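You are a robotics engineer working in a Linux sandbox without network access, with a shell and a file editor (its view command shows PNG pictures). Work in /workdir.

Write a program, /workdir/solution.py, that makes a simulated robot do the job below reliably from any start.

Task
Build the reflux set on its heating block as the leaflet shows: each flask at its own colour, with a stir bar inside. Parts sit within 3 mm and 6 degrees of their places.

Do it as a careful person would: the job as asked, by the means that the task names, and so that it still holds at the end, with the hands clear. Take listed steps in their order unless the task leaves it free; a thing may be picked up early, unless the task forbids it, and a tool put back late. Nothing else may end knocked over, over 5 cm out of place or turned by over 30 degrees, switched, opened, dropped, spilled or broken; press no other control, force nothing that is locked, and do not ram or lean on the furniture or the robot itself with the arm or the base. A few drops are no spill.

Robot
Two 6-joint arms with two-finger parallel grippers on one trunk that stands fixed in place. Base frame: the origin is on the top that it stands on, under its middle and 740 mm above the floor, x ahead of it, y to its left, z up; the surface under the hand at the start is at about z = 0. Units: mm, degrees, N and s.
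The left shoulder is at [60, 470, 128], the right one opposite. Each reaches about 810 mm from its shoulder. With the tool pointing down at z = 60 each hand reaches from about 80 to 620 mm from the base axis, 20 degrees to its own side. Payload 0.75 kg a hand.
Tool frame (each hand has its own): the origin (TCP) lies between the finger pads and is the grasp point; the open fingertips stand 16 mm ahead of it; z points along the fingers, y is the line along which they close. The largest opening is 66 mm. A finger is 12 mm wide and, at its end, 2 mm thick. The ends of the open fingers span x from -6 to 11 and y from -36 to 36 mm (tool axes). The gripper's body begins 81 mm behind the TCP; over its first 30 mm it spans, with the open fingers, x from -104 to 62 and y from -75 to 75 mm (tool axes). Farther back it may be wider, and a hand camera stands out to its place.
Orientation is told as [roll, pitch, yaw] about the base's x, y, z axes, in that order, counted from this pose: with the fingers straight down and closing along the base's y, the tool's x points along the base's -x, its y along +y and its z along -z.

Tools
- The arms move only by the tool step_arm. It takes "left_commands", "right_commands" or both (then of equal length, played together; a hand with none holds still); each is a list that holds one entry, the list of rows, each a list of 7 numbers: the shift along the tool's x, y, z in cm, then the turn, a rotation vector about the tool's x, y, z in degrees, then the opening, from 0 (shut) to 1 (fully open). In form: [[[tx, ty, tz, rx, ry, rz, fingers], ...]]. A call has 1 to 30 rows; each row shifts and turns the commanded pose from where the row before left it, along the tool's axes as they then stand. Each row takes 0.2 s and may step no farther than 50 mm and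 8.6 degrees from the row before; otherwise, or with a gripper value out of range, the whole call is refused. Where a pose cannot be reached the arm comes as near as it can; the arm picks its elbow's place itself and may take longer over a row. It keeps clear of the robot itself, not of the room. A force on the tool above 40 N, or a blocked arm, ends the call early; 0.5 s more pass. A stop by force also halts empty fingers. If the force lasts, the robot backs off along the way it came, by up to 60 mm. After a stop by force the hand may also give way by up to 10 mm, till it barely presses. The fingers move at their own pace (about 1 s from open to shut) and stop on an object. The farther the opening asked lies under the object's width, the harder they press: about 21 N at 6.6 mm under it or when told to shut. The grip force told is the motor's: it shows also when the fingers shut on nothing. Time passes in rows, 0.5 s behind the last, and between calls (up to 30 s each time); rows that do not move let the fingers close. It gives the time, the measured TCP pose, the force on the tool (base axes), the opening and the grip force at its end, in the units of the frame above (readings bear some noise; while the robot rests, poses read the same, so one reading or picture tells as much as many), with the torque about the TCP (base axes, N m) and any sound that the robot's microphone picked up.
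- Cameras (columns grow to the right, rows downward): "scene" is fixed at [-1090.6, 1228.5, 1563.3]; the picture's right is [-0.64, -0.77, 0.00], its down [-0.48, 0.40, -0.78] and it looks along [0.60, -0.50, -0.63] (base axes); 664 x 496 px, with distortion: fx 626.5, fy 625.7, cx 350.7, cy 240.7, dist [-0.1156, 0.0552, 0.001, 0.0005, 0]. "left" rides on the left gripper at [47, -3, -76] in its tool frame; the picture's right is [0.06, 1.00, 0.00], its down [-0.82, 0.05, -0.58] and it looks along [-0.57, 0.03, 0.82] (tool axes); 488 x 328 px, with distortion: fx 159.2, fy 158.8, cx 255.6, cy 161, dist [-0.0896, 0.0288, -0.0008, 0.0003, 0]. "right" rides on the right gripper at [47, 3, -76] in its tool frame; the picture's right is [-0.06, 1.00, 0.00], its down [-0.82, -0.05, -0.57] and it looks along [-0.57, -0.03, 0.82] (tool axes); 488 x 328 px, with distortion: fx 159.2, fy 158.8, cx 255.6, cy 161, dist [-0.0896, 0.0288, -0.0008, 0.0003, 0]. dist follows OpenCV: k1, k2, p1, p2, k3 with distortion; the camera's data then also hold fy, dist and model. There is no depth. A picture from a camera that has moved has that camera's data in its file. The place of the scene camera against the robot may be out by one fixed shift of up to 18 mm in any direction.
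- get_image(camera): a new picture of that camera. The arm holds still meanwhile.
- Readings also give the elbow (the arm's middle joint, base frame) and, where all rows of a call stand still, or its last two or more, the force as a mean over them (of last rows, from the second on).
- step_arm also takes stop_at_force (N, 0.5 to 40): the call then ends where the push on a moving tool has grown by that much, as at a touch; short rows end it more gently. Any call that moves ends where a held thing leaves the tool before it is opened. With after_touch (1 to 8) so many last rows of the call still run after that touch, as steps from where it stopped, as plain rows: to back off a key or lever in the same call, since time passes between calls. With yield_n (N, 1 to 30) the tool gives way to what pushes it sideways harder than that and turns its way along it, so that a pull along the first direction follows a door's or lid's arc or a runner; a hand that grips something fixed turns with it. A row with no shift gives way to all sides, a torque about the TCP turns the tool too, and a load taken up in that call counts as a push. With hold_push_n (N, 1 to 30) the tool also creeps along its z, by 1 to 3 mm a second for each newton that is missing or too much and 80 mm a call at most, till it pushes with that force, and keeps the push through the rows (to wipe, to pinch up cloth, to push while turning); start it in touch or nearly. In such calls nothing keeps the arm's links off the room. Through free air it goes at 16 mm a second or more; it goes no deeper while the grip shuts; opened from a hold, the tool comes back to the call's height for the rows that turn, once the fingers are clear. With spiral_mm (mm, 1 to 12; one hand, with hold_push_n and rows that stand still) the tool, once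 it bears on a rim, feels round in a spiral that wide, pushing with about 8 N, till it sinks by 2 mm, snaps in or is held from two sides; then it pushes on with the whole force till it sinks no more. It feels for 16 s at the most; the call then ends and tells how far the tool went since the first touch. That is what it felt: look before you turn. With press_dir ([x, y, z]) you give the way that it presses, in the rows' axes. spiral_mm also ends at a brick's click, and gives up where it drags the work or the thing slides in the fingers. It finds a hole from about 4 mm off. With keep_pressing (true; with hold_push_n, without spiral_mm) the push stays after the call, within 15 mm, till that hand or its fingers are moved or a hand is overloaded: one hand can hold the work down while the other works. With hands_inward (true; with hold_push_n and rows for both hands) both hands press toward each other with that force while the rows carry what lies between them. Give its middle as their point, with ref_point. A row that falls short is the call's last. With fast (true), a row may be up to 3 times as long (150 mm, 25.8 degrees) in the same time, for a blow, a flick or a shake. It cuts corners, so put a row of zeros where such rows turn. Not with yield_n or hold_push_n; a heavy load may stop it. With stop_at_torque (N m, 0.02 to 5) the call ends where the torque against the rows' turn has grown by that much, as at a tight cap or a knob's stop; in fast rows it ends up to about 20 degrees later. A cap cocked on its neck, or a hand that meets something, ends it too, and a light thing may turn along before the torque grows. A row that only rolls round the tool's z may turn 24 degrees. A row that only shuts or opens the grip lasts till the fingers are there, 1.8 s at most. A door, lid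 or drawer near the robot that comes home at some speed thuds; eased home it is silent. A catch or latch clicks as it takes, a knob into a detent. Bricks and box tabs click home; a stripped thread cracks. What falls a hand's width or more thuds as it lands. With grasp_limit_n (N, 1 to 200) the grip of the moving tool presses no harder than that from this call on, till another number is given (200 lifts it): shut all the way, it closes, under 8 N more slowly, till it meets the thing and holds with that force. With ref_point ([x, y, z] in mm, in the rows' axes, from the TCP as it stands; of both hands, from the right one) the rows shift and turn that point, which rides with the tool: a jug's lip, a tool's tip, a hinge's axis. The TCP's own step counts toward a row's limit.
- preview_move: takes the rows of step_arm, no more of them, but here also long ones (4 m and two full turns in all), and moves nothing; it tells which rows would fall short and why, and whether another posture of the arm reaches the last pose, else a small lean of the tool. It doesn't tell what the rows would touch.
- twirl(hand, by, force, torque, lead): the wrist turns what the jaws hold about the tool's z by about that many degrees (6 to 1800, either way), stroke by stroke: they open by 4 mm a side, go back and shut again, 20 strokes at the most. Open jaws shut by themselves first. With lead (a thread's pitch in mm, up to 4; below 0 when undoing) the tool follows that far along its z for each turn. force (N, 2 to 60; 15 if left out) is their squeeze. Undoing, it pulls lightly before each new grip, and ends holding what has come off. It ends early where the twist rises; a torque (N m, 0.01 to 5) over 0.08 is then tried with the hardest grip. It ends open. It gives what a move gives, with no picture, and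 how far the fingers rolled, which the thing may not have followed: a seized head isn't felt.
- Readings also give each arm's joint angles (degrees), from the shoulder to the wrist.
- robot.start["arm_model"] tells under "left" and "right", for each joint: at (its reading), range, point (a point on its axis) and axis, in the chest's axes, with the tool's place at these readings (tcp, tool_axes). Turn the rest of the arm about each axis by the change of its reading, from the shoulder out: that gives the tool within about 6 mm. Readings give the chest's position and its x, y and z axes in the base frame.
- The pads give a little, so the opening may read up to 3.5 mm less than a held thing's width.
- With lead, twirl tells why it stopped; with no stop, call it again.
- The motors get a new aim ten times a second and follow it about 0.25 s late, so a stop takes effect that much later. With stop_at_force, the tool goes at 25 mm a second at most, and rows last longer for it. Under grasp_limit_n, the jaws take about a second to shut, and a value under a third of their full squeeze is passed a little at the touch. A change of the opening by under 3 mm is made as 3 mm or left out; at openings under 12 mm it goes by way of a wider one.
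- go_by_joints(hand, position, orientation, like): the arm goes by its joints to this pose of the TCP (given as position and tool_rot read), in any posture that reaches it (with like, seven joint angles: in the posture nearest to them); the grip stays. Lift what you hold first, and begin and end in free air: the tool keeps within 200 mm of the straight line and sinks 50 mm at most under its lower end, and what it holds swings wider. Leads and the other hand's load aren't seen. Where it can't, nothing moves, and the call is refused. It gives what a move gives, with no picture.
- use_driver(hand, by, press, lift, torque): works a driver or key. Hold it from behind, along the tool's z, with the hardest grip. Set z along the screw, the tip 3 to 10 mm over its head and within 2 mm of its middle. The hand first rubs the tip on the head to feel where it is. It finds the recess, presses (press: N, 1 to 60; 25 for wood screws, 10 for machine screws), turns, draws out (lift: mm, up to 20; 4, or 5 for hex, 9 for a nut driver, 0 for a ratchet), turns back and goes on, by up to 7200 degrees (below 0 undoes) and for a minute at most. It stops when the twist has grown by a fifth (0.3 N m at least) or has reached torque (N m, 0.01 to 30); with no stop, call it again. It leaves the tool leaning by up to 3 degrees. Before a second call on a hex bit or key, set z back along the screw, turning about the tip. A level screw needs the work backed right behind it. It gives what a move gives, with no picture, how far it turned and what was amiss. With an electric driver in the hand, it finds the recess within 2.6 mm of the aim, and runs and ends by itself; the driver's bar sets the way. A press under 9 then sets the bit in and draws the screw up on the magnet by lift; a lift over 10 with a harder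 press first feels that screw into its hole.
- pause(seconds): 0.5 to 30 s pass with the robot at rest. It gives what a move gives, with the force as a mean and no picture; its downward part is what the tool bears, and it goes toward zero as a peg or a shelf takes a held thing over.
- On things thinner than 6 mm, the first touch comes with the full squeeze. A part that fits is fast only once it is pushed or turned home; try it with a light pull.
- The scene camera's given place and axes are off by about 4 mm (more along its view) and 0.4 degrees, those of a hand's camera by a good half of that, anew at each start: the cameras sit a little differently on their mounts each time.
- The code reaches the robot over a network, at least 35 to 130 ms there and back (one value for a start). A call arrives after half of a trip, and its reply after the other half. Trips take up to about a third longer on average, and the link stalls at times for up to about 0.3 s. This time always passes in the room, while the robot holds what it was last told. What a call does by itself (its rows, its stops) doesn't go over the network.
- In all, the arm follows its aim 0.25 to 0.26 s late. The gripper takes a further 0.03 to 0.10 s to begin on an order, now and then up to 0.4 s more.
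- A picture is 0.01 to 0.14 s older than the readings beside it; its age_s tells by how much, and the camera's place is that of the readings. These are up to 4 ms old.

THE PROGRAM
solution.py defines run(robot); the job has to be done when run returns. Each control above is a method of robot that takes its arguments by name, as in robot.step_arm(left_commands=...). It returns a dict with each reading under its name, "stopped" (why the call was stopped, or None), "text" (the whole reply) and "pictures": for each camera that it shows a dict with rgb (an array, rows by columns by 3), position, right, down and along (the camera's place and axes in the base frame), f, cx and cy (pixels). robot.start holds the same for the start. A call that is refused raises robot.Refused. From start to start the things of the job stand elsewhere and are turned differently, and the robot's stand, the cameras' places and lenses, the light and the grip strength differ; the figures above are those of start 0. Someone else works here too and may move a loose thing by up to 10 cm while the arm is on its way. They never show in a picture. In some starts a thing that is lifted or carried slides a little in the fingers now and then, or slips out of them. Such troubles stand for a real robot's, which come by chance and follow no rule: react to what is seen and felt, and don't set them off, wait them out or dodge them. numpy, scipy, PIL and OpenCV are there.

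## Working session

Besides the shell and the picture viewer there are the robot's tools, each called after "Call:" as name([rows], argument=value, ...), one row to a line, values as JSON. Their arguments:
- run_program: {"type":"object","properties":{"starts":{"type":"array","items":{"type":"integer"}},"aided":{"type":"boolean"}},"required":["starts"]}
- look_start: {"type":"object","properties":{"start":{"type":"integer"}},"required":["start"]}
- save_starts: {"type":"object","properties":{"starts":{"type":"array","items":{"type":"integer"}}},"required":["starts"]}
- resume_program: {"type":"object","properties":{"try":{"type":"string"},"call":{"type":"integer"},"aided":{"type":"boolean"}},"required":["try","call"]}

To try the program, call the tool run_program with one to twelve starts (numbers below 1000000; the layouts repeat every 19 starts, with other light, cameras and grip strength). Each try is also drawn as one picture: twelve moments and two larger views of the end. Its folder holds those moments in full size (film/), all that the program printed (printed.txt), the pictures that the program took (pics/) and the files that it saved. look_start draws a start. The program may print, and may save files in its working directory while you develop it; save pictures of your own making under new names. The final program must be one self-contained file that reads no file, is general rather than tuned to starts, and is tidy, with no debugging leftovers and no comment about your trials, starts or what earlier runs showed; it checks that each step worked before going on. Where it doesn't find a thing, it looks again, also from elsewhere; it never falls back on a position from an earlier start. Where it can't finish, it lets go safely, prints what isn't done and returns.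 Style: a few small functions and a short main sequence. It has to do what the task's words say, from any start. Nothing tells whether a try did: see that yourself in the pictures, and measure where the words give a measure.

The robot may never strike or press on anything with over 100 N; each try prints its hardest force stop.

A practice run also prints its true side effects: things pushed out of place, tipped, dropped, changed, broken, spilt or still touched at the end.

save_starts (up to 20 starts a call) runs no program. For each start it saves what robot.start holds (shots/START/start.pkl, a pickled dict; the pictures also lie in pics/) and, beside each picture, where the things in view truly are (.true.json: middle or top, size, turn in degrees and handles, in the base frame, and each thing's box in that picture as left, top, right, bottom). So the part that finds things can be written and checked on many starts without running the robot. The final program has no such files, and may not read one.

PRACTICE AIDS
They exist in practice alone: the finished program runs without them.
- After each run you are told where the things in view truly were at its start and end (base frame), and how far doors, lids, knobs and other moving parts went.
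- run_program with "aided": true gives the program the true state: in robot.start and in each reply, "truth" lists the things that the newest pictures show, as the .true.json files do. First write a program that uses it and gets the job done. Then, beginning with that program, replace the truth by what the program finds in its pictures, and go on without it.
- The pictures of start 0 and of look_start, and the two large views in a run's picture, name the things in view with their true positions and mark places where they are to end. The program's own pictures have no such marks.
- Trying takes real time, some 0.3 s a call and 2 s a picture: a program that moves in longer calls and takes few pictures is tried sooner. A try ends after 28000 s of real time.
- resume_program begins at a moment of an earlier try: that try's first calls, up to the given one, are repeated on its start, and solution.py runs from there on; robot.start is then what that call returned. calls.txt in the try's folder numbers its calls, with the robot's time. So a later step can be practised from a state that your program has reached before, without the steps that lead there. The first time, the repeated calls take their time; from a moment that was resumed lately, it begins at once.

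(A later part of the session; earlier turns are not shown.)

```bash
cd /workdir; cat src/a_core.py src/b_arm.py src/c_view.py
```

```text
"""Builds the reflux set on its heating block, using the two hand cameras.

Lengths are in mm and angles in degrees. A pose is a 4 x 4 matrix; most functions also take stacks of them.
"""
from copy import copy
from itertools import product

import cv2
import numpy as np
from numpy.linalg import inv, norm
from scipy.ndimage import maximum_filter
from scipy.optimize import least_squares
from scipy.spatial.transform import Rotation

X, Y, Z = np.eye(3)


class Failed(Exception):
    """A step did not work; the text says what went wrong."""


# ---------------------------------------------------------------- poses

def pose(place=(0, 0, 0), turn=(0, 0, 0)):
    place, turn = np.broadcast_arrays(np.array(place, float), np.array(turn, float))
    out = np.tile(np.eye(4), (*place.shape[:-1], 1, 1))
    out[..., :3, :3] = Rotation.from_rotvec(np.radians(turn).reshape(-1, 3)).as_matrix().reshape(*place.shape, 3)
    out[..., :3, 3] = place
    return out


def shift(axis, length):
    return pose(np.multiply.outer(length, axis))


def spin(axis, angle):
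    return pose(turn=np.multiply.outer(angle, axis))


def carry(frame, points):
    return points @ frame[..., :3, :3].swapaxes(-1, -2) + frame[..., None, :3, 3]


def turn_of(frame):
    return Rotation.from_matrix(frame[:3, :3]).as_rotvec(degrees=True)


def unit(vectors):
    return vectors / (norm(vectors, axis=-1, keepdims=True) + 1e-9)


def tilt_of(frame):
    return np.degrees(np.arccos(np.clip(frame[..., 2, 2], -1, 1)))


# ---------------------------------------------------------------- kinematics

DOWN = spin(Y, 180)
UPPER_ARM, FOREARM = np.hypot(60, 300), 300
TOOL = pose((199.5, 0, 0), (0, 90, 0))
JOINT_LOW, JOINT_HIGH = np.array([[-170, -98, 20, -165, 16, -169], [170, 66, 150, 165, 121, 169]])


def shoulder(side):
    return np.array([60, 470 * side, 127.9])


def links(side, joints):
    """Poses of the upper arm, the forearm and the tool."""
    q = np.moveaxis(joints, -1, 0)
    upper = pose(shoulder(side)) @ spin(Z, -side * q[0]) @ spin(Y, q[1])
    fore = upper @ pose((60, 0, 300)) @ spin(Y, q[2] - 90) @ spin(X, -side * q[3])
    return upper, fore, fore @ shift(X, FOREARM) @ spin(Y, q[4]) @ spin(X, -side * q[5]) @ TOOL


def solve(side, tool):
    """Joint angles for a tool pose, with the elbow up."""
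    wrist = tool @ inv(TOOL)
    x, y, z = np.moveaxis(wrist[..., :3, 3] - shoulder(side), -1, 0)
    span = np.clip(np.sqrt(x * x + y * y + z * z), 10, UPPER_ARM + FOREARM - 0.01)
    heading, rise = np.degrees(np.arctan2(y, x)), np.degrees(np.arctan2(z, np.hypot(x, y)))
    upper = rise + np.degrees(np.arccos((span ** 2 + UPPER_ARM ** 2 - FOREARM ** 2) / (2 * span * UPPER_ARM)))
    fore = rise - np.degrees(np.arccos((span ** 2 + FOREARM ** 2 - UPPER_ARM ** 2) / (2 * span * FOREARM)))
    m = spin(Y, fore) @ spin(Z, -heading) @ wrist
    roll, bend, twist = np.degrees([np.arctan2(m[..., 1, 0], -m[..., 2, 0]), np.arccos(np.clip(m[..., 0, 0], -1, 1)),
                                    np.arctan2(m[..., 0, 1], m[..., 0, 2])])
    lift = np.degrees(np.arctan2(300, 60)) - upper
    return np.stack([-side * heading, lift, 90 - lift - fore, -side * roll, bend, -side * twist], -1)


# ---------------------------------------------------------------- moving an arm

OPEN = 66
FRICTION = np.array([0.25, 0.58, 0.45, 0.14, 0.12, 0.28])  # how far each joint trails its aim while it turns
ARM_ERRORS = [0.5, 0.5, 0.5, 3, 2, 3] + [3, 3, 3, 0.15, 0.15, 0.15] + [5, 5, 1.5, 0.3, 0.3]  # usual sizes, see Arm.adopt


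class Arm:
    """Keeps track of one arm's commanded and true joints and steers it through its friction."""

    def __init__(self, robot, name, side):
        self.robot, self.name, self.side = robot, name, side
        self.adopt(np.zeros(len(ARM_ERRORS)))
        self.sag = np.array([0, 1.0, 0.6, 0, 0, 0])
        self.opening, self.load, self.grip = OPEN, None, None  # grip: the load's pose in the tool frame
        place = np.add(robot.start[name + "_position"], 15 * Z)
        self.aim = solve(side, pose(place) @ DOWN)
        self.read(robot.go_by_joints(hand=name, position=place.tolist(), orientation=[0, 0, 0]))

    def adopt(self, errors):
        """Takes on the errors of the joint readings, of the camera's place and of the arm's own place."""
        self.offset, self.mount = errors[:6], pose(errors[6:9], errors[9:12])
        self.base = pose(shoulder(self.side) + errors[12:15], (*errors[15:], 0)) @ pose(-shoulder(self.side))

    def links(self, joints):
        return [self.base @ link for link in links(self.side, joints)]

    def solve(self, tool):
        return solve(self.side, inv(self.base) @ tool)

    def read(self, reply):
        turn = Rotation.from_euler("xyz", reply[self.name + "_tool_rot"], degrees=True).as_rotvec(degrees=True)
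        self.motors = solve(self.side, pose(reply[self.name + "_position"], turn) @ DOWN)
        self.gap = reply[self.name + "_finger_gap"]

    @property
    def joints(self):
        return self.motors + self.offset

    @property
    def tool(self):
        return self.links(self.joints)[2]

    def send(self, aims):
        """Runs through commanded joint angles, one a row."""
        for first in range(0, len(aims), 30):
            tools = links(self.side, np.array([self.aim, *aims[first:first + 30]]))[2]
            rows = [[*(step[:3, 3] / 10).tolist(), *turn_of(step).tolist(), float(self.opening / OPEN)]
                    for step in inv(tools[:-1]) @ tools[1:]]
            reply = self.robot.step_arm(**{self.name + "_commands": [rows]})
            self.read(reply)
            self.aim = aims[first + len(rows) - 1]
            if "measured one" in reply["text"] or np.abs(self.aim - self.motors)[:3].max() > 5:
                self.aim = self.motors
            if reply["stopped"]:
                raise Failed(f"the {self.name} arm was stopped: {reply['stopped']}")

    def follow(self, path, pace=40):
        """Moves through true joint angles, at most pace mm a row, leading each joint by its friction."""
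        start, lead, aims = self.joints, self.aim - self.motors, []
        for goal in path:
            change = goal - start
            wanted = np.sign(change) * FRICTION - self.sag
            lead = np.where((np.abs(change) > 0.02) & ((wanted - lead) * change > 0), wanted, lead)
            last, aim = aims[-1] if aims else self.aim, goal - self.offset + lead
            tools = links(self.side, np.linspace(last, aim, 13))[2]
            steps = inv(tools[:-1]) @ tools[1:]
            rows = 12 * max(max(norm(step[:3, 3]) / pace, norm(turn_of(step)) / (pace / 5.5)) for step in steps)
            aims += list(np.linspace(last, aim, int(rows) + 2)[1:])
            start = goal
        before = self.motors
        self.send(aims)
        turning = (np.abs(change) > 0.2) & (np.abs(self.motors - before) > 0.2)
        self.sag += 0.6 * turning * (self.motors - self.aim + np.sign(change) * FRICTION - self.sag)

    def slide(self, tool, pace=15):
        """Moves the tool along a straight line."""
        way = inv(self.tool) @ tool
        shares = np.linspace(0, 1, int(norm(way[:3, 3]) / pace) + 2)[1:, None]
        self.follow(self.solve(self.tool @ pose(shares * way[:3, 3], shares * turn_of(way))), pace)

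    def settle(self, tool, within=1.0, point=(0, 0, 0), tries=6):
        """Corrects the pose until a point of the tool frame is within so many mm of its place."""
        for _ in range(tries):
            if norm((self.tool - tool) @ [*point, 1]) < within:
                break
            self.follow([self.solve(tool)])

    def fingers(self, opening, wait=2):
        self.opening = min(opening, OPEN)
        self.send([self.aim] * wait)

    def look(self):
        return View(self, self.robot.get_image(camera=self.name)["pictures"][self.name])


# ---------------------------------------------------------------- pictures and fitting shapes to them

class View:
    """A hand camera's picture, scaled so that its usual grey is (1, 1, 1), with the fingers masked."""

    def __init__(self, arm, picture):
        self.arm, self.motors = arm, arm.motors
        self.centre, self.focus = np.array([picture["cx"], picture["cy"]]) - 0.5, np.array([picture["f"], picture["fy"]])
        self.distortion = picture["dist"]
        axes = Rotation.from_matrix(np.transpose([picture[name] for name in ("right", "down", "along")]))
        self.on_tool = inv(links(arm.side, arm.motors)[2]) @ pose(picture["position"], axes.as_rotvec(degrees=True))
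        rgb = cv2.GaussianBlur(np.float32(picture["rgb"]), (0, 0), 0.7) + 1
        level = rgb.max(2)
        dark = np.uint8(level < 0.36 * np.percentile(level, 80))
        _, patches = cv2.connectedComponents(cv2.morphologyEx(dark, cv2.MORPH_OPEN, np.ones((5, 5))))
        fingers = np.isin(patches, patches[-15:][patches[-15:] > 0])
        self.clear = cv2.erode(np.uint8(~fingers), np.ones((3, 3)))
        free = rgb[~fingers]
        self.rgb = rgb / (np.median(free / free.mean(1, keepdims=True), axis=0) * np.median(free.mean(1)))
        self.correct()

    def correct(self):
        self.tool = self.arm.links(self.motors + self.arm.offset)[2]
        self.camera = self.tool @ self.arm.mount @ self.on_tool

    def from_hand(self):
        """The same picture with the camera placed in the tool's frame, for what the hand holds."""
        other = copy(self)
        other.camera = inv(self.tool) @ self.camera
        return other

    def project(self, points):
        local = (points - self.camera[:3, 3]) @ self.camera[:3, :3]
        x, y = np.moveaxis(local[..., :2] / np.maximum(local[..., 2:], 0.3 * norm(local, axis=-1, keepdims=True)), -1, 0)
        k1, k2, p1, p2, k3 = self.distortion
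        r = x * x + y * y
        scale = 1 + r * (k1 + r * (k2 + r * k3)) + 2 * (p1 * y + p2 * x)
        pixels = np.stack([x * scale + p2 * r, y * scale + p1 * r], -1) * self.focus + self.centre
        return np.where(local[..., 2:] > 0.35 * norm(local, axis=-1, keepdims=True), pixels, -1000)

    def sample(self, pixels):
        """Colours at a grid of pixels, and whether the room is seen there."""
        pixels = np.float32(pixels)
        if not pixels.size:
            return np.ones((*pixels.shape[:2], 3)), np.zeros(pixels.shape[:2], bool)
        return (cv2.remap(self.rgb, pixels, None, cv2.INTER_LINEAR, borderMode=cv2.BORDER_REPLICATE),
                cv2.remap(self.clear, pixels, None, cv2.INTER_NEAREST) > 0)

    def hidden(self, points, solids, beyond=0.5):
        sights = unit(self.camera[:3, 3] - points)[:, None] * (beyond + np.linspace(0, 11, 16)[:, None] ** 2)
        return distance(solids, points[:, None] + sights).min(1) < 0


def is_colour(tint):
    return np.abs(tint).max(1) > 0.5


def match(view, shape, frame, reach, solids=()):
    """Looks across each edge of the shape that no solid hides for the picture's edge, up to reach pixels away.

    An edge is a point, its direction, the way outward and a tint: how its inside differs in colour from its
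    outside, or zero if that isn't known. Gives the points, the pixels found, the normals and weights.
    """
    points, along, outward, tint = shape.edges(carry(inv(frame), view.camera[:3, 3][None])[0])
    pixels, ahead, beside = view.project(carry(frame, np.array([points, points + along / 9, points + outward / 9])))
    normals = unit(ahead - pixels)[:, ::-1] * (1, -1)
    normals *= np.where(((beside - pixels) * normals).sum(1, keepdims=True) < 0, -1, 1)
    steps = np.arange(-reach - 1, reach + 1.1, 0.5)
    colour, clear = view.sample(pixels[:, None] + normals[:, None] * steps[:, None])
    fall = (colour[:, :-2] - colour[:, 2:]) * (clear[:, :-2] & clear[:, 2:])[..., None]
    slope = np.where(tint.any(1)[:, None], np.einsum("nsc,nc->ns", fall, unit(tint)), norm(fall, axis=2))
    middle, steps = slope[:, 1:-1], steps[2:-2]
    peaks = middle * ((middle >= slope[:, :-2]) & (middle >= slope[:, 2:]) & (slope[:, :-2] * slope[:, 2:] > 0))
    best, each = (np.sqrt(peaks.clip(0)) * np.exp(-0.5 * (steps / reach) ** 2)).argmax(1), np.arange(len(points))
    before, peak, after = (slope[each, best + k] for k in range(3))
    found = steps[best] + 0.25 * (before - after) / np.minimum(before - 2 * peak + after, -1e-6)
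    weights = (peaks[each, best] / np.where(is_colour(tint), 0.05, 0.15)).clip(0, 1)
    seen = clear[:, np.abs(np.arange(clear.shape[1]) - clear.shape[1] // 2) <= 3].all(1)
    seen &= ~view.hidden(carry(frame, points), solids)
    weights[weights < 0.2] = 0
    return points[seen], (pixels + normals * found[:, None])[seen], normals[seen], weights[seen]


def misses(view, frame, matches):
    points, pixels, normals, _ = matches
    return ((view.project(carry(frame, points)) - pixels) * normals).sum(1)


def descend(errors, values, weights, slack, scale):
    """Robust least squares in which each value is expected to be zero within its slack."""
    for _ in range(3):
        now = errors(values)
        slopes = np.array([(errors(values + step) - now) / 0.01 for step in 0.01 * np.eye(len(values))])
        weighted = slopes * weights / (1 + (now / scale) ** 2)
        information = weighted @ slopes.T + np.diag(1 / np.square(slack))
        values = values - np.linalg.solve(information, weighted @ now + values / np.square(slack))
    return values


def fit(shape, frame, views, slack, solids=(), axes=None, reaches=(5, 3, 2, 2)):
    """Moves a shape's pose until its edges lie on those of the views.

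    slack says how far it may shift along and turn about the axes (by default the base's, through its middle).
    Gives the pose and the share of its edges that were found there.
    """
    axes = pose(carry(frame, shape.middle[None])[0]) if axes is None else axes
    values, solids = np.zeros(6), [solid for solid in solids if distance([solid], frame[:3, 3]) < 149]

    def placed(v):
        return axes @ pose(v[:3], v[3:]) @ inv(axes) @ frame

    for reach in reaches:
        found = [match(view, shape, placed(values), reach, solids) for view in views]
        weights = np.concatenate([m[3] for m in found])

        def errors(v):
            there = placed(v)
            return np.concatenate([misses(view, there, m) for view, m in zip(views, found)])

        values = descend(errors, values, weights, slack, reach / 4)
    hits = (np.abs(errors(values)) < 0.8) & (weights > 0)
    return placed(values), hits.sum() / max(len(hits), 40)


# ---------------------------------------------------------------- the heating block

TINTS = {"red": (2, -1, -1), "blue": (-1, 0, 1), "green": (-1, 2, -1), "yellow": (1, 1, -2), "pink": (3, -3, 0),
         "bright": (0.1, 0.1, 0.1), "dark": (-0.1, -0.1, -0.1), "plain": (0, 0, 0), "": (0, 0, 0)}
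BLOCK_TOP, WELL_FLOOR = 62, 46
WELLS = {"red": 68, "blue": 0, "green": -68}
PROBE_HOLE = -120


class Block:
    """The block's edges. Its origin is on the table under the middle well; x points away from the labels."""

    middle = np.array([0, 0, BLOCK_TOP])

    def __init__(self):
        self.rows = []
        angles = np.radians(np.arange(0, 360, 15))
        for colour, y in WELLS.items():
            self.outline([(21.9 * np.cos(a), y + 21.9 * np.sin(a), BLOCK_TOP) for a in angles])
            self.outline([(x, y + 15.85 * side, BLOCK_TOP) for x, side in ((-38.6, -1), (-26.3, -1), (-26.3, 1), (-38.6, 1))],
                         colour, closed=False, pitch=3)
        self.outline([(37.85 * a, y, BLOCK_TOP) for a, y in ((-1, -101.5), (1, -101.5), (1, 108.1), (-1, 108.1))], closed=False)
        self.outline([(37.85 * a, y, 58) for a, y in ((-1, -104), (-1, -137.2), (1, -137.2), (1, -104))], closed=False)
        self.outline([(60 * a, y, 32.3) for a, y in ((-1, -147), (1, -147), (1, 123), (-1, 123))])
        for low, high in ((-101, -85), (-51, -17), (17, 51), (85, 108)):
            self.outline([(-37.85, high, BLOCK_TOP), (-37.85, low, BLOCK_TOP)], closed=False)
        self.rows = np.array(self.rows).swapaxes(0, 1)

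    def outline(self, corners, tint="", closed=True, pitch=7):
        corners = np.array(corners + corners[:closed], float)
        for a, b in zip(corners, corners[1:]):
            count = int(norm(b - a) / pitch) + 1
            self.rows += [(a + (b - a) * (k + 0.5) / count, unit(b - a), np.cross(unit(b - a), Z), TINTS[tint])
                          for k in range(count)]

    def edges(self, eye):
        points = self.rows[0]
        on_the_way = points + (eye - points) * ((BLOCK_TOP - 4 - points[:, 2:]) / (eye[2] - points[:, 2:]))
        hidden = (points[:, 2] < 40) & (np.abs(on_the_way[:, :2] - (0, -14)) < (40, 125)).all(1)
        return self.rows[:, ~hidden]


BLOCK = Block()
BLOCK_BULK = [((-60, -147, 0), (60, 123, 33)), ((-38, -138, 0), (38, 109, 62)), ((-12, -169, 0), (12, 145, 6)),
              ((-76, -128, 0), (-60, -102, 30))]


def showing(rgb, look):
    """How strongly pixels show a look: a brightness, or a hue that is 0 for grey and for other hues."""
    level = rgb.mean(-1)
    if look in ("bright", "dark"):
        return np.log(level.clip(0.3, 2.2)) * (1 if look == "bright" else -1)
    r, g, b = np.moveaxis(rgb, -1, 0) / (level + 0.15)
    if look == "pink":
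        return 2 * np.minimum(r + b - 2 * g, 2 * (r - g)).clip(0, 0.25) * (np.maximum(r, b) - g < 0.45)
    return {"red": r - np.maximum(g, b) - np.abs(g - b), "green": g - np.maximum(r, b), "blue": b - np.maximum(r, g),
            "yellow": np.minimum(r, g) - b}[look].clip(0, 0.5)


def find_block(view):
    """The block's pose as one view has it, or None: first by its three labels, then by its edges."""
    x, y = np.meshgrid(np.arange(60, 480, 2.0), np.arange(-200, 320, 2.0), indexing="ij")
    colour, clear = view.sample(view.project(np.stack([x, y, np.full_like(x, BLOCK_TOP - 2)], -1)))
    marks = {name: cv2.blur(np.float32(showing(colour, name).clip(0, 0.25) * clear), (13, 7)) for name in WELLS}
    best = (0.06, None)
    for yaw in range(-30, 31, 2):
        steps = {name: np.int32(np.rint(-(spin(Z, yaw) @ [-33, well, 0, 0])[:2] / 2)) for name, well in WELLS.items()}
        score = np.min([np.roll(marks[name], steps[name], (0, 1)) for name in WELLS], axis=0)
        score = cv2.blur(score, (5, 3))
        if score.max() > best[0]:
            best = (score.max(), pose((x.flat[score.argmax()], y.flat[score.argmax()], 0), yaw * Z))
    if best[1] is None:
        return None
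    frame, share = fit(BLOCK, best[1], [view], (20, 20, 15, 4, 4, 4), reaches=(7, 6, 4, 3, 2, 2))
    return frame if share > 0.55 else None


def calibrate(arms, sightings):
    """Finds the joint offsets and camera places with which all (view, pose) sightings show one upright block."""
    first = sightings[0][1]
    guess = pose(first[:3, 3] * (1, 1, 0), turn_of(first) * Z)
    slack = [50, 50, 10] + 2 * ARM_ERRORS
    views, values = [view for view, _ in sightings], np.zeros(len(slack))
    found = [match(view, BLOCK, frame, 2) for view, frame in sightings]

    def adopt(v):
        for arm, own in zip(arms, np.split(v[3:], 2)):
            arm.adopt(own)
        for view in views:
            view.correct()
        return pose((v[0], v[1], 0)) @ guess @ spin(Z, v[2])

    def errors(v):
        block = adopt(v)
        return np.concatenate([misses(view, block, m) for view, m in zip(views, found)])

    for scale in (20, 3, 0.7, 0.4):
        values = descend(errors, values, np.concatenate([m[3] for m in found]) / 2, slack, scale)
        if scale < 1:
            found = [match(view, BLOCK, adopt(values), 2) for view in views]
    return adopt(values)
```

```bash
cd /workdir; cat src/d_parts.py src/e_plan.py src/f_find.py
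```

```text
# ---------------------------------------------------------------- the parts

class Kind:
    """A kind of round part, with its z axis up as it stands when built in.

    profile: from the foot round the outside, as (z, radius, look of the stretch that begins there); a stretch
        whose look is "" gives no dependable edge
    bulk: drums (from z, to z, radius) that hold it
    stances: ways it can rest, as (tilt, height of its foot, look and z of the spot by which it is then noticed)
    hold: z and width of the place to grip, and how far ahead of the TCP it is gripped
    leans: angles between the fingers and its axis, the best first
    sure: the share of its edges that has to be found for it to count as seen
    """

    def __init__(self, name, profile, bulk, stances, hold, leans, sure):
        self.name, self.bulk, self.stances, self.leans, self.sure = name, bulk, stances, leans, sure
        self.hold, self.width, self.bite = hold
        self.balls = np.array([(0, 0, z, min(r, (high - low) / 2 + 3)) for low, high, r in bulk
                               for z in np.linspace(low + min(r, (high - low) / 2), high - min(r, (high - low) / 2), 4)])
        self.corners = np.array([row[:2] for row in profile], float)
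        self.looks = [row[2] for row in profile[:-1]]
        self.length = self.corners[:, 0].max()
        self.middle = self.length / 2 * Z

    def radius(self, z):
        outside = self.corners[:self.corners[:, 0].argmax() + 1]
        return np.interp(z, outside[:, 0], outside[:, 1], left=0, right=0)

    def edges(self, eye):
        """The outline and the rings that are seen from the eye."""
        rows, runs = [], unit(np.diff(self.corners, axis=0))
        far, bearing = np.hypot(eye[0], eye[1]) + 1e-6, np.arctan2(eye[1], eye[0])
        tints = np.array([TINTS[look] for look in self.looks], float)

        def add(z, r, angle, along, outward, tint):
            out = np.stack([np.cos(angle), np.sin(angle), 0 * angle], -1)
            along = np.cross(Z, out) if along is None else along[0] * Z + along[1] * out
            rows.append(np.array([z[:, None] * Z + r[:, None] * out, along, outward[0] * Z + outward[1] * out, tint + 0 * out]))

        for k, (dz, dr) in enumerate(runs):
            count = int(norm(self.corners[k + 1] - self.corners[k]) / 2.5) + 1
            z, r = np.linspace(self.corners[k], self.corners[k + 1], 2 * count + 1)[1::2].T
            grazing = (r + dr * (eye[2] - z) / max(dz, 1e-6)) / far
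            if self.looks[k] and dz > 0.1 and np.abs(grazing).max() < 0.95:
                for side in (1, -1):
                    add(z, r, bearing + side * np.arccos(grazing), (dz, dr), (-dr, dz), tints[k])
        for k in range(1, len(runs)):
            z, r = self.corners[k]
            angle = bearing + np.linspace(0, 2 * np.pi, int(2 * r) + 4, endpoint=False)
            below, above = (dz * (far * np.cos(angle - bearing) - r) > dr * (eye[2] - z) for dz, dr in runs[k - 1:k + 1])
            marked = below & above & (tints[k - 1] != tints[k]).any()
            for seen, outward, tint in ((below & ~above & bool(self.looks[k - 1]), runs[k - 1], tints[k - 1]),
                                        (above & ~below & bool(self.looks[k]), -runs[k], tints[k]),
                                        (marked, runs[k - 1] + runs[k], tints[k - 1] - tints[k])):
                add(np.full(seen.sum(), z), np.full(seen.sum(), r), angle[seen], None, outward, tint)
        rows = np.concatenate(rows, axis=1)
        sight = rows[0][:, None] + unit(eye - rows[0])[:, None] * np.arange(2, 80, 2)[:, None]
        return rows[:, ~(norm(sight[..., :2], axis=-1) < self.radius(sight[..., 2]) - 0.3).any(1)]


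def flask(colour):
    return Kind(colour + " flask",
                [(0, 0, ""), (0, 17, ""), (5, 21, ""), (10, 21, ""), (20, 18.3, colour), (35.8, 12.7, "plain"),
                 (45.2, 9.3, "plain"), (66.5, 9.7, ""), (68, 10.6, "bright"), (68, 7.0, "dark"), (50, 6.3, "")],
                [(0, 24, 21), (24, 42, 16), (42, 68, 10)], [(0, 0, colour, 27), (100.6, 21.9, colour, 27)],
                (60, 19, 7), (40, 30, 50, 20, 60, 70), 0.45)


FLASKS = {colour: flask(colour) for colour in WELLS}
BAR = Kind("stir bar",
           [(0, 0, "plain"), (0.3, 1.55, "plain"), (1.2, 2.85, "plain"), (2.5, 3.7, "plain"), (4, 4, "plain"),
            (21, 4, "plain"), (22.5, 3.7, "plain"), (23.8, 2.85, "plain"), (24.7, 1.55, "plain"), (25, 0, "")],
           [(0, 25, 4)], [(90, 4, "bright", 12.5), (0, 5.5, "socket", 19)], (17, 8, 13), (65, 70, 60, 75, 50, 40), 0.5)
THERMOMETER = Kind("thermometer",
                   [(0, 0, "plain"), (0, 1.3, "plain"), (25, 1.4, "yellow"), (25.2, 6.8, "yellow"), (49.6, 7, "yellow"),
                    (49.7, 13.6, "yellow"), (61, 14, "yellow"), (61, 12, "plain"), (61, 0, "")],
                   [(0, 25, 2), (25, 50, 7), (50, 61, 14)], [(76, 1.5, "yellow", 46), (0, 8.5, "yellow", 50)],
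                   (55.5, 28, 6), (55, 45, 65, 35, 75), 0.38)
CONDENSER = Kind("condenser",
                 [(0, 0, "plain"), (0, 6.3, "plain"), (20, 7.1, ""), (20.2, 10.7, "blue"), (27, 10.7, ""),
                  (28, 14, ""), (93, 14, ""), (98, 9.7, "plain"), (118.5, 9.8, ""), (120, 10.6, "bright"), (120, 7.0, "dark"), (102, 6.3, "")],
                 [(0, 20, 7.5), (20, 98, 14), (98, 120, 10)], [(0, 10, "dark", 120), (90, 14, "blue", 23.5)],
                 (70, 28, 4), (45, 55, 35, 65, 25, 75), 0.4)
TUBE = Kind("guard tube",
            [(0, 0, "plain"), (0, 6.3, "plain"), (19, 7.1, ""), (21.7, 9.6, "pink"), (51.6, 9.6, ""),
             (55, 11, ""), (61, 3.7, "plain"), (68, 3.7, "plain"), (68, 0, "")],
            [(0, 19, 7.5), (19, 60, 11), (60, 68, 4)], [(0, 0, "pink", 36), (90, 11, "pink", 36), (45, 4.5, "pink", 36)],
            (40, 22, 7), (55, 45, 65, 35, 75), 0.34)


class Part:
    def __init__(self, kind, frame, share=1):
        self.kind, self.frame, self.share = kind, frame, share

    @property
    def middle(self):
        return self.frame[:3, 3] + self.frame[:3, 2] * self.kind.length / 2

    def solids(self):
        return [drum(self.frame, *size) for size in self.kind.bulk]


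def contrast(kind, frame, views, shifts, blur):
    """How well the views show the kind's edges at a pose, for each shift of it; blur is the leeway in mm."""
    total, count = np.zeros(len(shifts)), np.zeros(len(shifts))
    for view in views:
        points, along, outward, tint = kind.edges(carry(inv(frame), view.camera[:3, 3][None])[0])[:, ::2]
        points, along, outward = carry(frame, points), along @ frame[:3, :3].T, outward @ frame[:3, :3].T
        sight = points - view.camera[:3, 3]
        across = unit(np.cross(sight, along)) * np.maximum(blur, norm(sight, axis=1, keepdims=True) / 130)
        across *= np.where((across * outward).sum(1, keepdims=True) < 0, -1, 1)
        (inner, clear), (outer, also) = (view.sample(view.project(shifts[:, None] + points + way)) for way in (-across, across))
        fall = (inner - outer) / (inner + outer + 0.4).mean(2, keepdims=True)
        strength = np.where(tint.any(1), (fall * unit(tint)).sum(2) / np.where(is_colour(tint), 0.05, 0.15), norm(fall, axis=2) / 0.4)
        total += (np.tanh(strength) * (clear & also)).sum(1)
        count += (clear & also).sum(1)
    return total / (count + 15)


def stance_slack(frame):
    """How far a resting part's pose may be from its stance."""
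    tilt = tilt_of(frame)
    return (8, 8, 2, 0.7, 0.7, 0.1) if tilt < 10 else (8, 8, 2, 1, 1, 8) if tilt > 70 else (8, 8, 4, 6, 6, 8)


def lock_on(kind, stance, spot, views, solids, within=8):
    """The best fitting pose of a part that rests in a stance with its spot near a point, and the share of edges found."""
    tilt, foot, _, z = stance
    step = max(2, within / 4)
    shifts = combinations(*2 * [np.arange(-within, within + 0.1, step)], [0]).T
    tries = []
    for heading in range(0, 1 if tilt == 0 else 180 if kind is BAR else 360, 15):
        frame = pose(foot * Z) @ spin(Z, heading) @ spin(Y, tilt)
        frame = pose((spot - carry(frame, z * Z[None])[0]) * (1, 1, 0)) @ frame
        scores = contrast(kind, frame, views[:4], shifts, 0.8 * step)
        tries.append((scores.max(), pose(shifts[scores.argmax()]) @ frame))
    frames = [frame for _, frame in sorted(tries, key=lambda pair: -pair[0])]
    reverse = [frame for frame in frames if frame[:2, 2] @ frames[0][:2, 2] < -0.3]
    return max((fit(kind, frame, views, stance_slack(frame), solids) for frame in frames[:1] + reverse[:1]), key=lambda pair: pair[1])


# ---------------------------------------------------------------- keeping clear of things

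def box(frame, low, high):
    """A solid: the way into its own frame, its half sizes and the radius of its upright edges."""
    return inv(frame @ pose(np.add(low, high) / 2)), np.subtract(high, low) / 2, 0


def drum(frame, low, high, radius):
    return inv(frame @ shift(Z, (low + high) / 2)), np.array([0, 0, (high - low) / 2]), radius


def distance(solids, points):
    """How far points are outside the nearest solid, up to 150 mm."""
    flat = np.float32(points).reshape(-1, 3)
    nearest = np.full(len(flat), 150, np.float32)
    for inward, half, radius in solids:
        x, y, z = np.abs(np.float32(inward[:3, :3]) @ flat.T + np.float32(inward[:3, 3:])) - np.float32(half)[:, None]
        around = np.sqrt(x.clip(0) ** 2 + y.clip(0) ** 2) + np.maximum(x, y).clip(None, 0) - radius
        nearest = np.minimum(nearest, np.sqrt(around.clip(0) ** 2 + z.clip(0) ** 2) + np.maximum(around, z).clip(None, 0))
    return nearest.reshape(np.shape(points)[:-1])


def hand_balls(opening):
    """The gripper as balls (x, y, z, radius) in the tool frame."""
    slices = [(14.5, -4.5, 9.5, 1.5), (8, -6, 10, 3), (0, -8, 10, 5), (-10, -11, 12, 7), (-22, -14, 14, 10),
              (-40, -19, 19, 14), (-62, -10, 10, 15)]
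    fingers = [(x, side * (opening / 2 + r), z, r) for z, low, high, r in slices for x in np.linspace(low, high, 3)
               for side in (1, -1)]
    rail = [(x, y, -87, 17) for x in (-10, 10) for y in range(-66, 67, 22)]
    body = [(-6, 0, z, 42) for z in (-125, -160, -200)]
    return np.array(fingers + rail + body + [(-55, 0, -118, 30), (-85, 0, -118, 30), (53, 0, -83, 14), (38, 0, -100, 18)])


ROBOT = [drum(np.eye(4), 0, 55, 62), drum(np.eye(4), 0, 125, 50), drum(pose(100 * Z, -22 * Y), 0, 700, 35),
         *(drum(pose(shoulder(side) * (1, 1, 0)), 0, high, r) for side in (1, -1) for high, r in ((20, 120), (190, 75)))]
FOREARM_BALLS = np.array([(x, 0, 0, 40) for x in range(40, 301, 43)])


def arm_balls(arm, joints, opening):
    """Centres and radii of balls that cover the forearm, the hand and its load."""
    _, fore, tool = arm.links(joints)
    hand = hand_balls(opening)
    if arm.load:
        balls = arm.load.kind.balls
        hand = np.r_[hand, np.c_[carry(arm.grip, balls[:, :3]), balls[:, 3]]]
    centres = np.concatenate([carry(tool, hand[:, :3]), carry(fore, FOREARM_BALLS[:, :3])], -2)
    return centres, np.r_[hand[:, 3], FOREARM_BALLS[:, 3]]


def room(arm, joints, solids, opening=None):
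    """The gap between the arm and the solids or the table in each posture; fingertips may go down to the table."""
    gaps = np.full(joints.shape[:-1], -99.0)
    valid = ((joints > JOINT_LOW - 3) & (joints < JOINT_HIGH + 3)).all(-1)
    if valid.any():
        centres, radii = arm_balls(arm, joints[valid], arm.gap if opening is None else opening)
        gaps[valid] = (np.minimum(distance(solids, centres), centres[..., 2] + 12 * (radii < 8)) - radii).min(-1)
    return gaps


def strain(joints):
    """A cost that grows as joints near the ends of their ranges."""
    margin = np.minimum(joints - JOINT_LOW, JOINT_HIGH - joints)
    return ((1 - margin / 15).clip(0) ** 2).sum(-1) + 99 * (margin < 0).any(-1)


def effort(start, goal):
    return norm((goal - start) * (1, 1, 0.8, 0.5, 0.5, 0.35), axis=-1)


def travel(arm, goal, solids):
    """Goes to the joint angles by the shortest way that keeps well clear, straight or over raised waypoints."""
    def ways_out(joints):
        tool = arm.links(joints)[2]
        inward = unit((shoulder(arm.side) - tool[:3, 3]) * (1, 1, 0))
        outs = arm.solve(np.array([pose(up * Z + pull * inward) @ tool @ shift(Z, -back) for up, pull, back in
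                                   ((40, 0, 0), (90, 0, 0), (30, 0, 50), (100, 40, 60), (170, 30, 0), (220, 100, 0))]))
        return [[]] + [[out] for out in outs if strain(out) < 50]

    def roughness(a, b):
        key = (*a, *b)
        if key not in known:
            way = np.linspace(a, b, int(effort(a, b) / 1.2) + 3)
            away = np.array([effort(start, way), effort(way, goal)])
            wanted = np.minimum(25, (ends[:, None] + 1.2 * away).min(0))
            gaps = room(arm, way, solids)
            known[key] = 1e4 * (gaps < np.minimum(wanted, 10) - 4).any() + 6 * (wanted - gaps).clip(0).max()
        return known[key]

    start, known, best = arm.joints, {}, (1e4, None)
    ends = room(arm, np.array([start, goal]), solids)
    paths = [np.array([start, *first, *between, *last, goal])
             for first, between, last in product(ways_out(start), ([], [parking(arm)]), ways_out(goal))]
    for length, path in sorted(((effort(p[:-1], p[1:]).sum(), p) for p in paths), key=lambda pair: pair[0]):
        if length < best[0]:
            best = min(best, (length + sum(map(roughness, path, path[1:])), path), key=lambda pair: pair[0])
    if best[1] is None:
        raise Failed(f"the {arm.name} arm has no clear way")
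    for corner in best[1][1:]:
        arm.follow([corner])


def leaning(heading, lean):
    """The fingers point down and lean toward the heading, with the camera on their underside."""
    return spin(Z, heading) @ spin(Y, -lean) @ DOWN


def parking(arm):
    return arm.solve(pose((280, 470 * arm.side, 260)) @ leaning(0, 20))


def combinations(*axes):
    return np.array(list(product(*axes)), float).T


def viewpoint(arm, point, solids, earlier=(), ranges=(50, 85, 130), leans=(0, 18, 36)):
    """Joint angles for a near, clear look at a point, from a direction unlike those of the earlier views."""
    heading, lean, away = combinations(range(0, 360, 15), leans, ranges)
    tools = pose(point) @ leaning(heading, lean) @ pose(np.outer(away + 76, (0.2, 0, -1)) + (-47, 0, 76))
    joints, eyes = arm.solve(tools), carry(tools, np.array([[47, 0, -76]]))[:, 0]
    sights = unit(eyes - point)
    cost = effort(arm.joints, joints) / 60 + strain(joints) + (away - ranges[0]) / 70
    cost += 2 * (distance(solids, point + sights[:, None] * np.arange(35, 130, 10)[:, None]).min(1) < 4)
    for view in earlier:
        apart = np.degrees(np.arccos((sights @ unit(view.camera[:3, 3] - point)).clip(-1, 1)))
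        cost += 4 * (1 - apart / 45).clip(0) ** 2
    gaps = room(arm, joints, solids)
    cost += (25 - gaps).clip(0) / 10 + 99 * (gaps < 14)
    if cost.min() > 50:
        raise Failed(f"the {arm.name} hand cannot look there")
    return joints[cost.argmin()]


# ---------------------------------------------------------------- searching the table

CELL = 2.5
TABLE = (-75, -490), (630, 605)


def cells_of(low, high, z):
    x, y = np.meshgrid(np.arange(low[0], high[0], CELL), np.arange(low[1], high[1], CELL), indexing="ij")
    return np.stack([x, y, np.full_like(x, z)], -1)


def mosaic(views, cells, look):
    """A map of how strongly the views show a look at a grid of points; near and steep views count most."""
    total, weight = np.zeros(cells.shape[:2]), np.full(cells.shape[:2], 0.03)
    for view in views:
        eye = view.camera[:3, 3]
        near = np.ix_(np.abs(cells[:, 0, 0] - eye[0]) < 330, np.abs(cells[0, :, 1] - eye[1]) < 330)
        if cells[near].size:
            colour, clear = view.sample(view.project(cells[near]))
            away = norm(eye - cells[near], axis=-1)
            share = clear * (eye[2] - cells[near][..., 2]).clip(0) / away * (100 / (away + 150)) ** 2
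            total[near] += share * showing(colour, look)
            weight[near] += share
    return np.float32(total / weight)


def find_plate(name, views, height, half, holes, yaws, solids):
    """The pose of a bright rectangle with dark holes (y, radius) that lies level at a height, clear of the solids."""
    cells = cells_of(*TABLE, height)
    level, free = mosaic(views, cells, "bright"), distance(solids, cells - Z) > 10
    reach = CELL * (int(max(half) / CELL) + 8)
    around, best = cells_of((-reach, -reach), (reach + 1, reach + 1), 0), (0.1, None)
    for yaw in yaws:
        points = around @ spin(Z, yaw)[:3, :3]
        outside = (np.abs(points[..., :2]) - half).max(-1)
        dark = np.any([norm(points - y * Y, axis=-1) < r for y, r in holes], axis=0)
        bright, rim = (outside < 0) & ~dark, (outside > 0) & (outside < 10)
        scores = [cv2.filter2D(level, -1, bright / bright.sum() - other / other.sum()) for other in (rim, dark) if other.any()]
        score = np.min(scores, axis=0) * 0.5 + np.mean(scores, axis=0) * 0.5
        score = (score * free).ravel()
        if score.max() > best[0]:
            best = (score.max(), pose(cells.reshape(-1, 3)[score.argmax()] * (1, 1, 0), yaw * Z))
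    if best[1] is None:
        raise Failed(f"the {name} was not found")
    return best[1]


def stand(frame, length, height):
    return [box(frame, (-28, -length / 2, 0), (28, length / 2, 4)), box(frame, (-21, -length / 2, 0), (21, length / 2, height))]


def find_fixtures(views, block):
    """Solids for the block, the leaflet and the three stands, and the holes of the stir bar stand."""
    solids = ROBOT + [box(block, *corners) for corners in BLOCK_BULK]
    leaflet = find_plate("leaflet", views, 9, (9, 210), [], range(-30, 31), solids + [box(block, (-700, -900, 0), (70, 900, 50))])
    solids.append(box(leaflet @ pose((-7, 0, 4), 29 * Y), (0, -214, -20), (150, 214, 300)))
    tubes = find_plate("guard tube stand", views, 34, (21, 94), [(-66, 7), (-22, 7), (22, 7)], range(0, 360, 2), solids)
    solids += stand(tubes, 188, 34)
    bars = find_plate("stir bar stand", views, 14, (20, 66), [(-40, 5), (0, 5), (40, 5)], range(0, 180, 2), solids)
    solids += stand(bars, 132, 14)
    racked = [part.middle for part in search(CONDENSER, 3, views, solids, []) if tilt_of(part.frame) < 10]
    if len(racked) < 3:
        raise Failed("the condenser stand was not found")
    x, y, _ = max((a - b for a, b in product(racked, racked)), key=norm)
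    solids += stand(pose(np.mean(racked, axis=0) * (1, 1, 0), np.degrees(np.arctan2(-x, y)) * Z), 177, 30)
    return solids, carry(bars, np.array([(0, y, 14) for y in (-40, 0, 40)]))


def best_views(views, point, solids, count=6):
    """The nearest views that show a point freely."""
    def cost(view):
        clear = view.sample(view.project(point + 12 * np.array([[X, -X, Y, -Y, Z, -Z]])))[1].mean()
        far = norm(view.camera[:3, 3] - point) + 600 * (1 - clear)
        return far if far > 500 else far + 500 * view.hidden(point[None], solids, 12)[0]
    costs = [cost(view) for view in views]
    return [views[k] for k in np.argsort(costs)[:count] if costs[k] < 500]


def spots(views, cells, look, size, solids):
    """(strength, point) for patches of about a size that show a look more than most of their surroundings."""
    level = cv2.GaussianBlur(mosaic(views, cells, look), (0, 0), size / 5 / CELL)
    ring = carry(spin(Z, np.arange(0, 360, 30)), (size * 0.7 + 10) / CELL * X[None])[:, 0, :2]
    score = level - np.sort([np.roll(level, np.int32(np.rint(step)), (0, 1)) for step in ring], axis=0)[-4]
    peaks = (score == maximum_filter(score, 9)) & (score > 0.02) & (distance(solids, cells) > 2)
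    return list(zip(score[peaks], cells[peaks]))


def is_plugged(views, socket):
    level = mosaic(views, cells_of(socket - 10, socket + 11, socket[2]), "bright")
    return np.median(level) - level[3:6, 3:6].mean() < 0.42


def search(kind, count, views, solids, sockets, area=TABLE):
    """Up to count parts of a kind that the views show in an area, clear of the solids, the surest first."""
    leads, found = [], []
    for stance in kind.stances:
        tilt, foot, look, z = stance
        if look == "socket":
            seen = [(0, socket) for socket in sockets if is_plugged(views, socket)]
        else:
            cells = cells_of(*area, foot + z * np.cos(np.radians(tilt)))
            seen = sorted(spots(views, cells, look, 10 if look == "dark" else kind.width, solids), key=lambda pair: -pair[0])
        leads += [(rank, stance, spot) for rank, (_, spot) in enumerate(seen[:count + (9 if tilt == 0 else 2)])]
    for rank, stance, spot in sorted(leads, key=lambda lead: lead[0]):
        if rank >= count and sum(part.share > 1.2 * kind.sure for part in found) >= count:
            break
        near = best_views(views, spot, solids)
        if len(near) > 1:
            part = Part(kind, *lock_on(kind, stance, spot, near, solids))
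            rivals = [other for other in found if distance(other.solids(), part.middle) < 2]
            if part.share > max([kind.sure] + [other.share for other in rivals]):
                found = [other for other in found if other not in rivals] + [part]
    return sorted(found, key=lambda part: -part.share)[:count]
```

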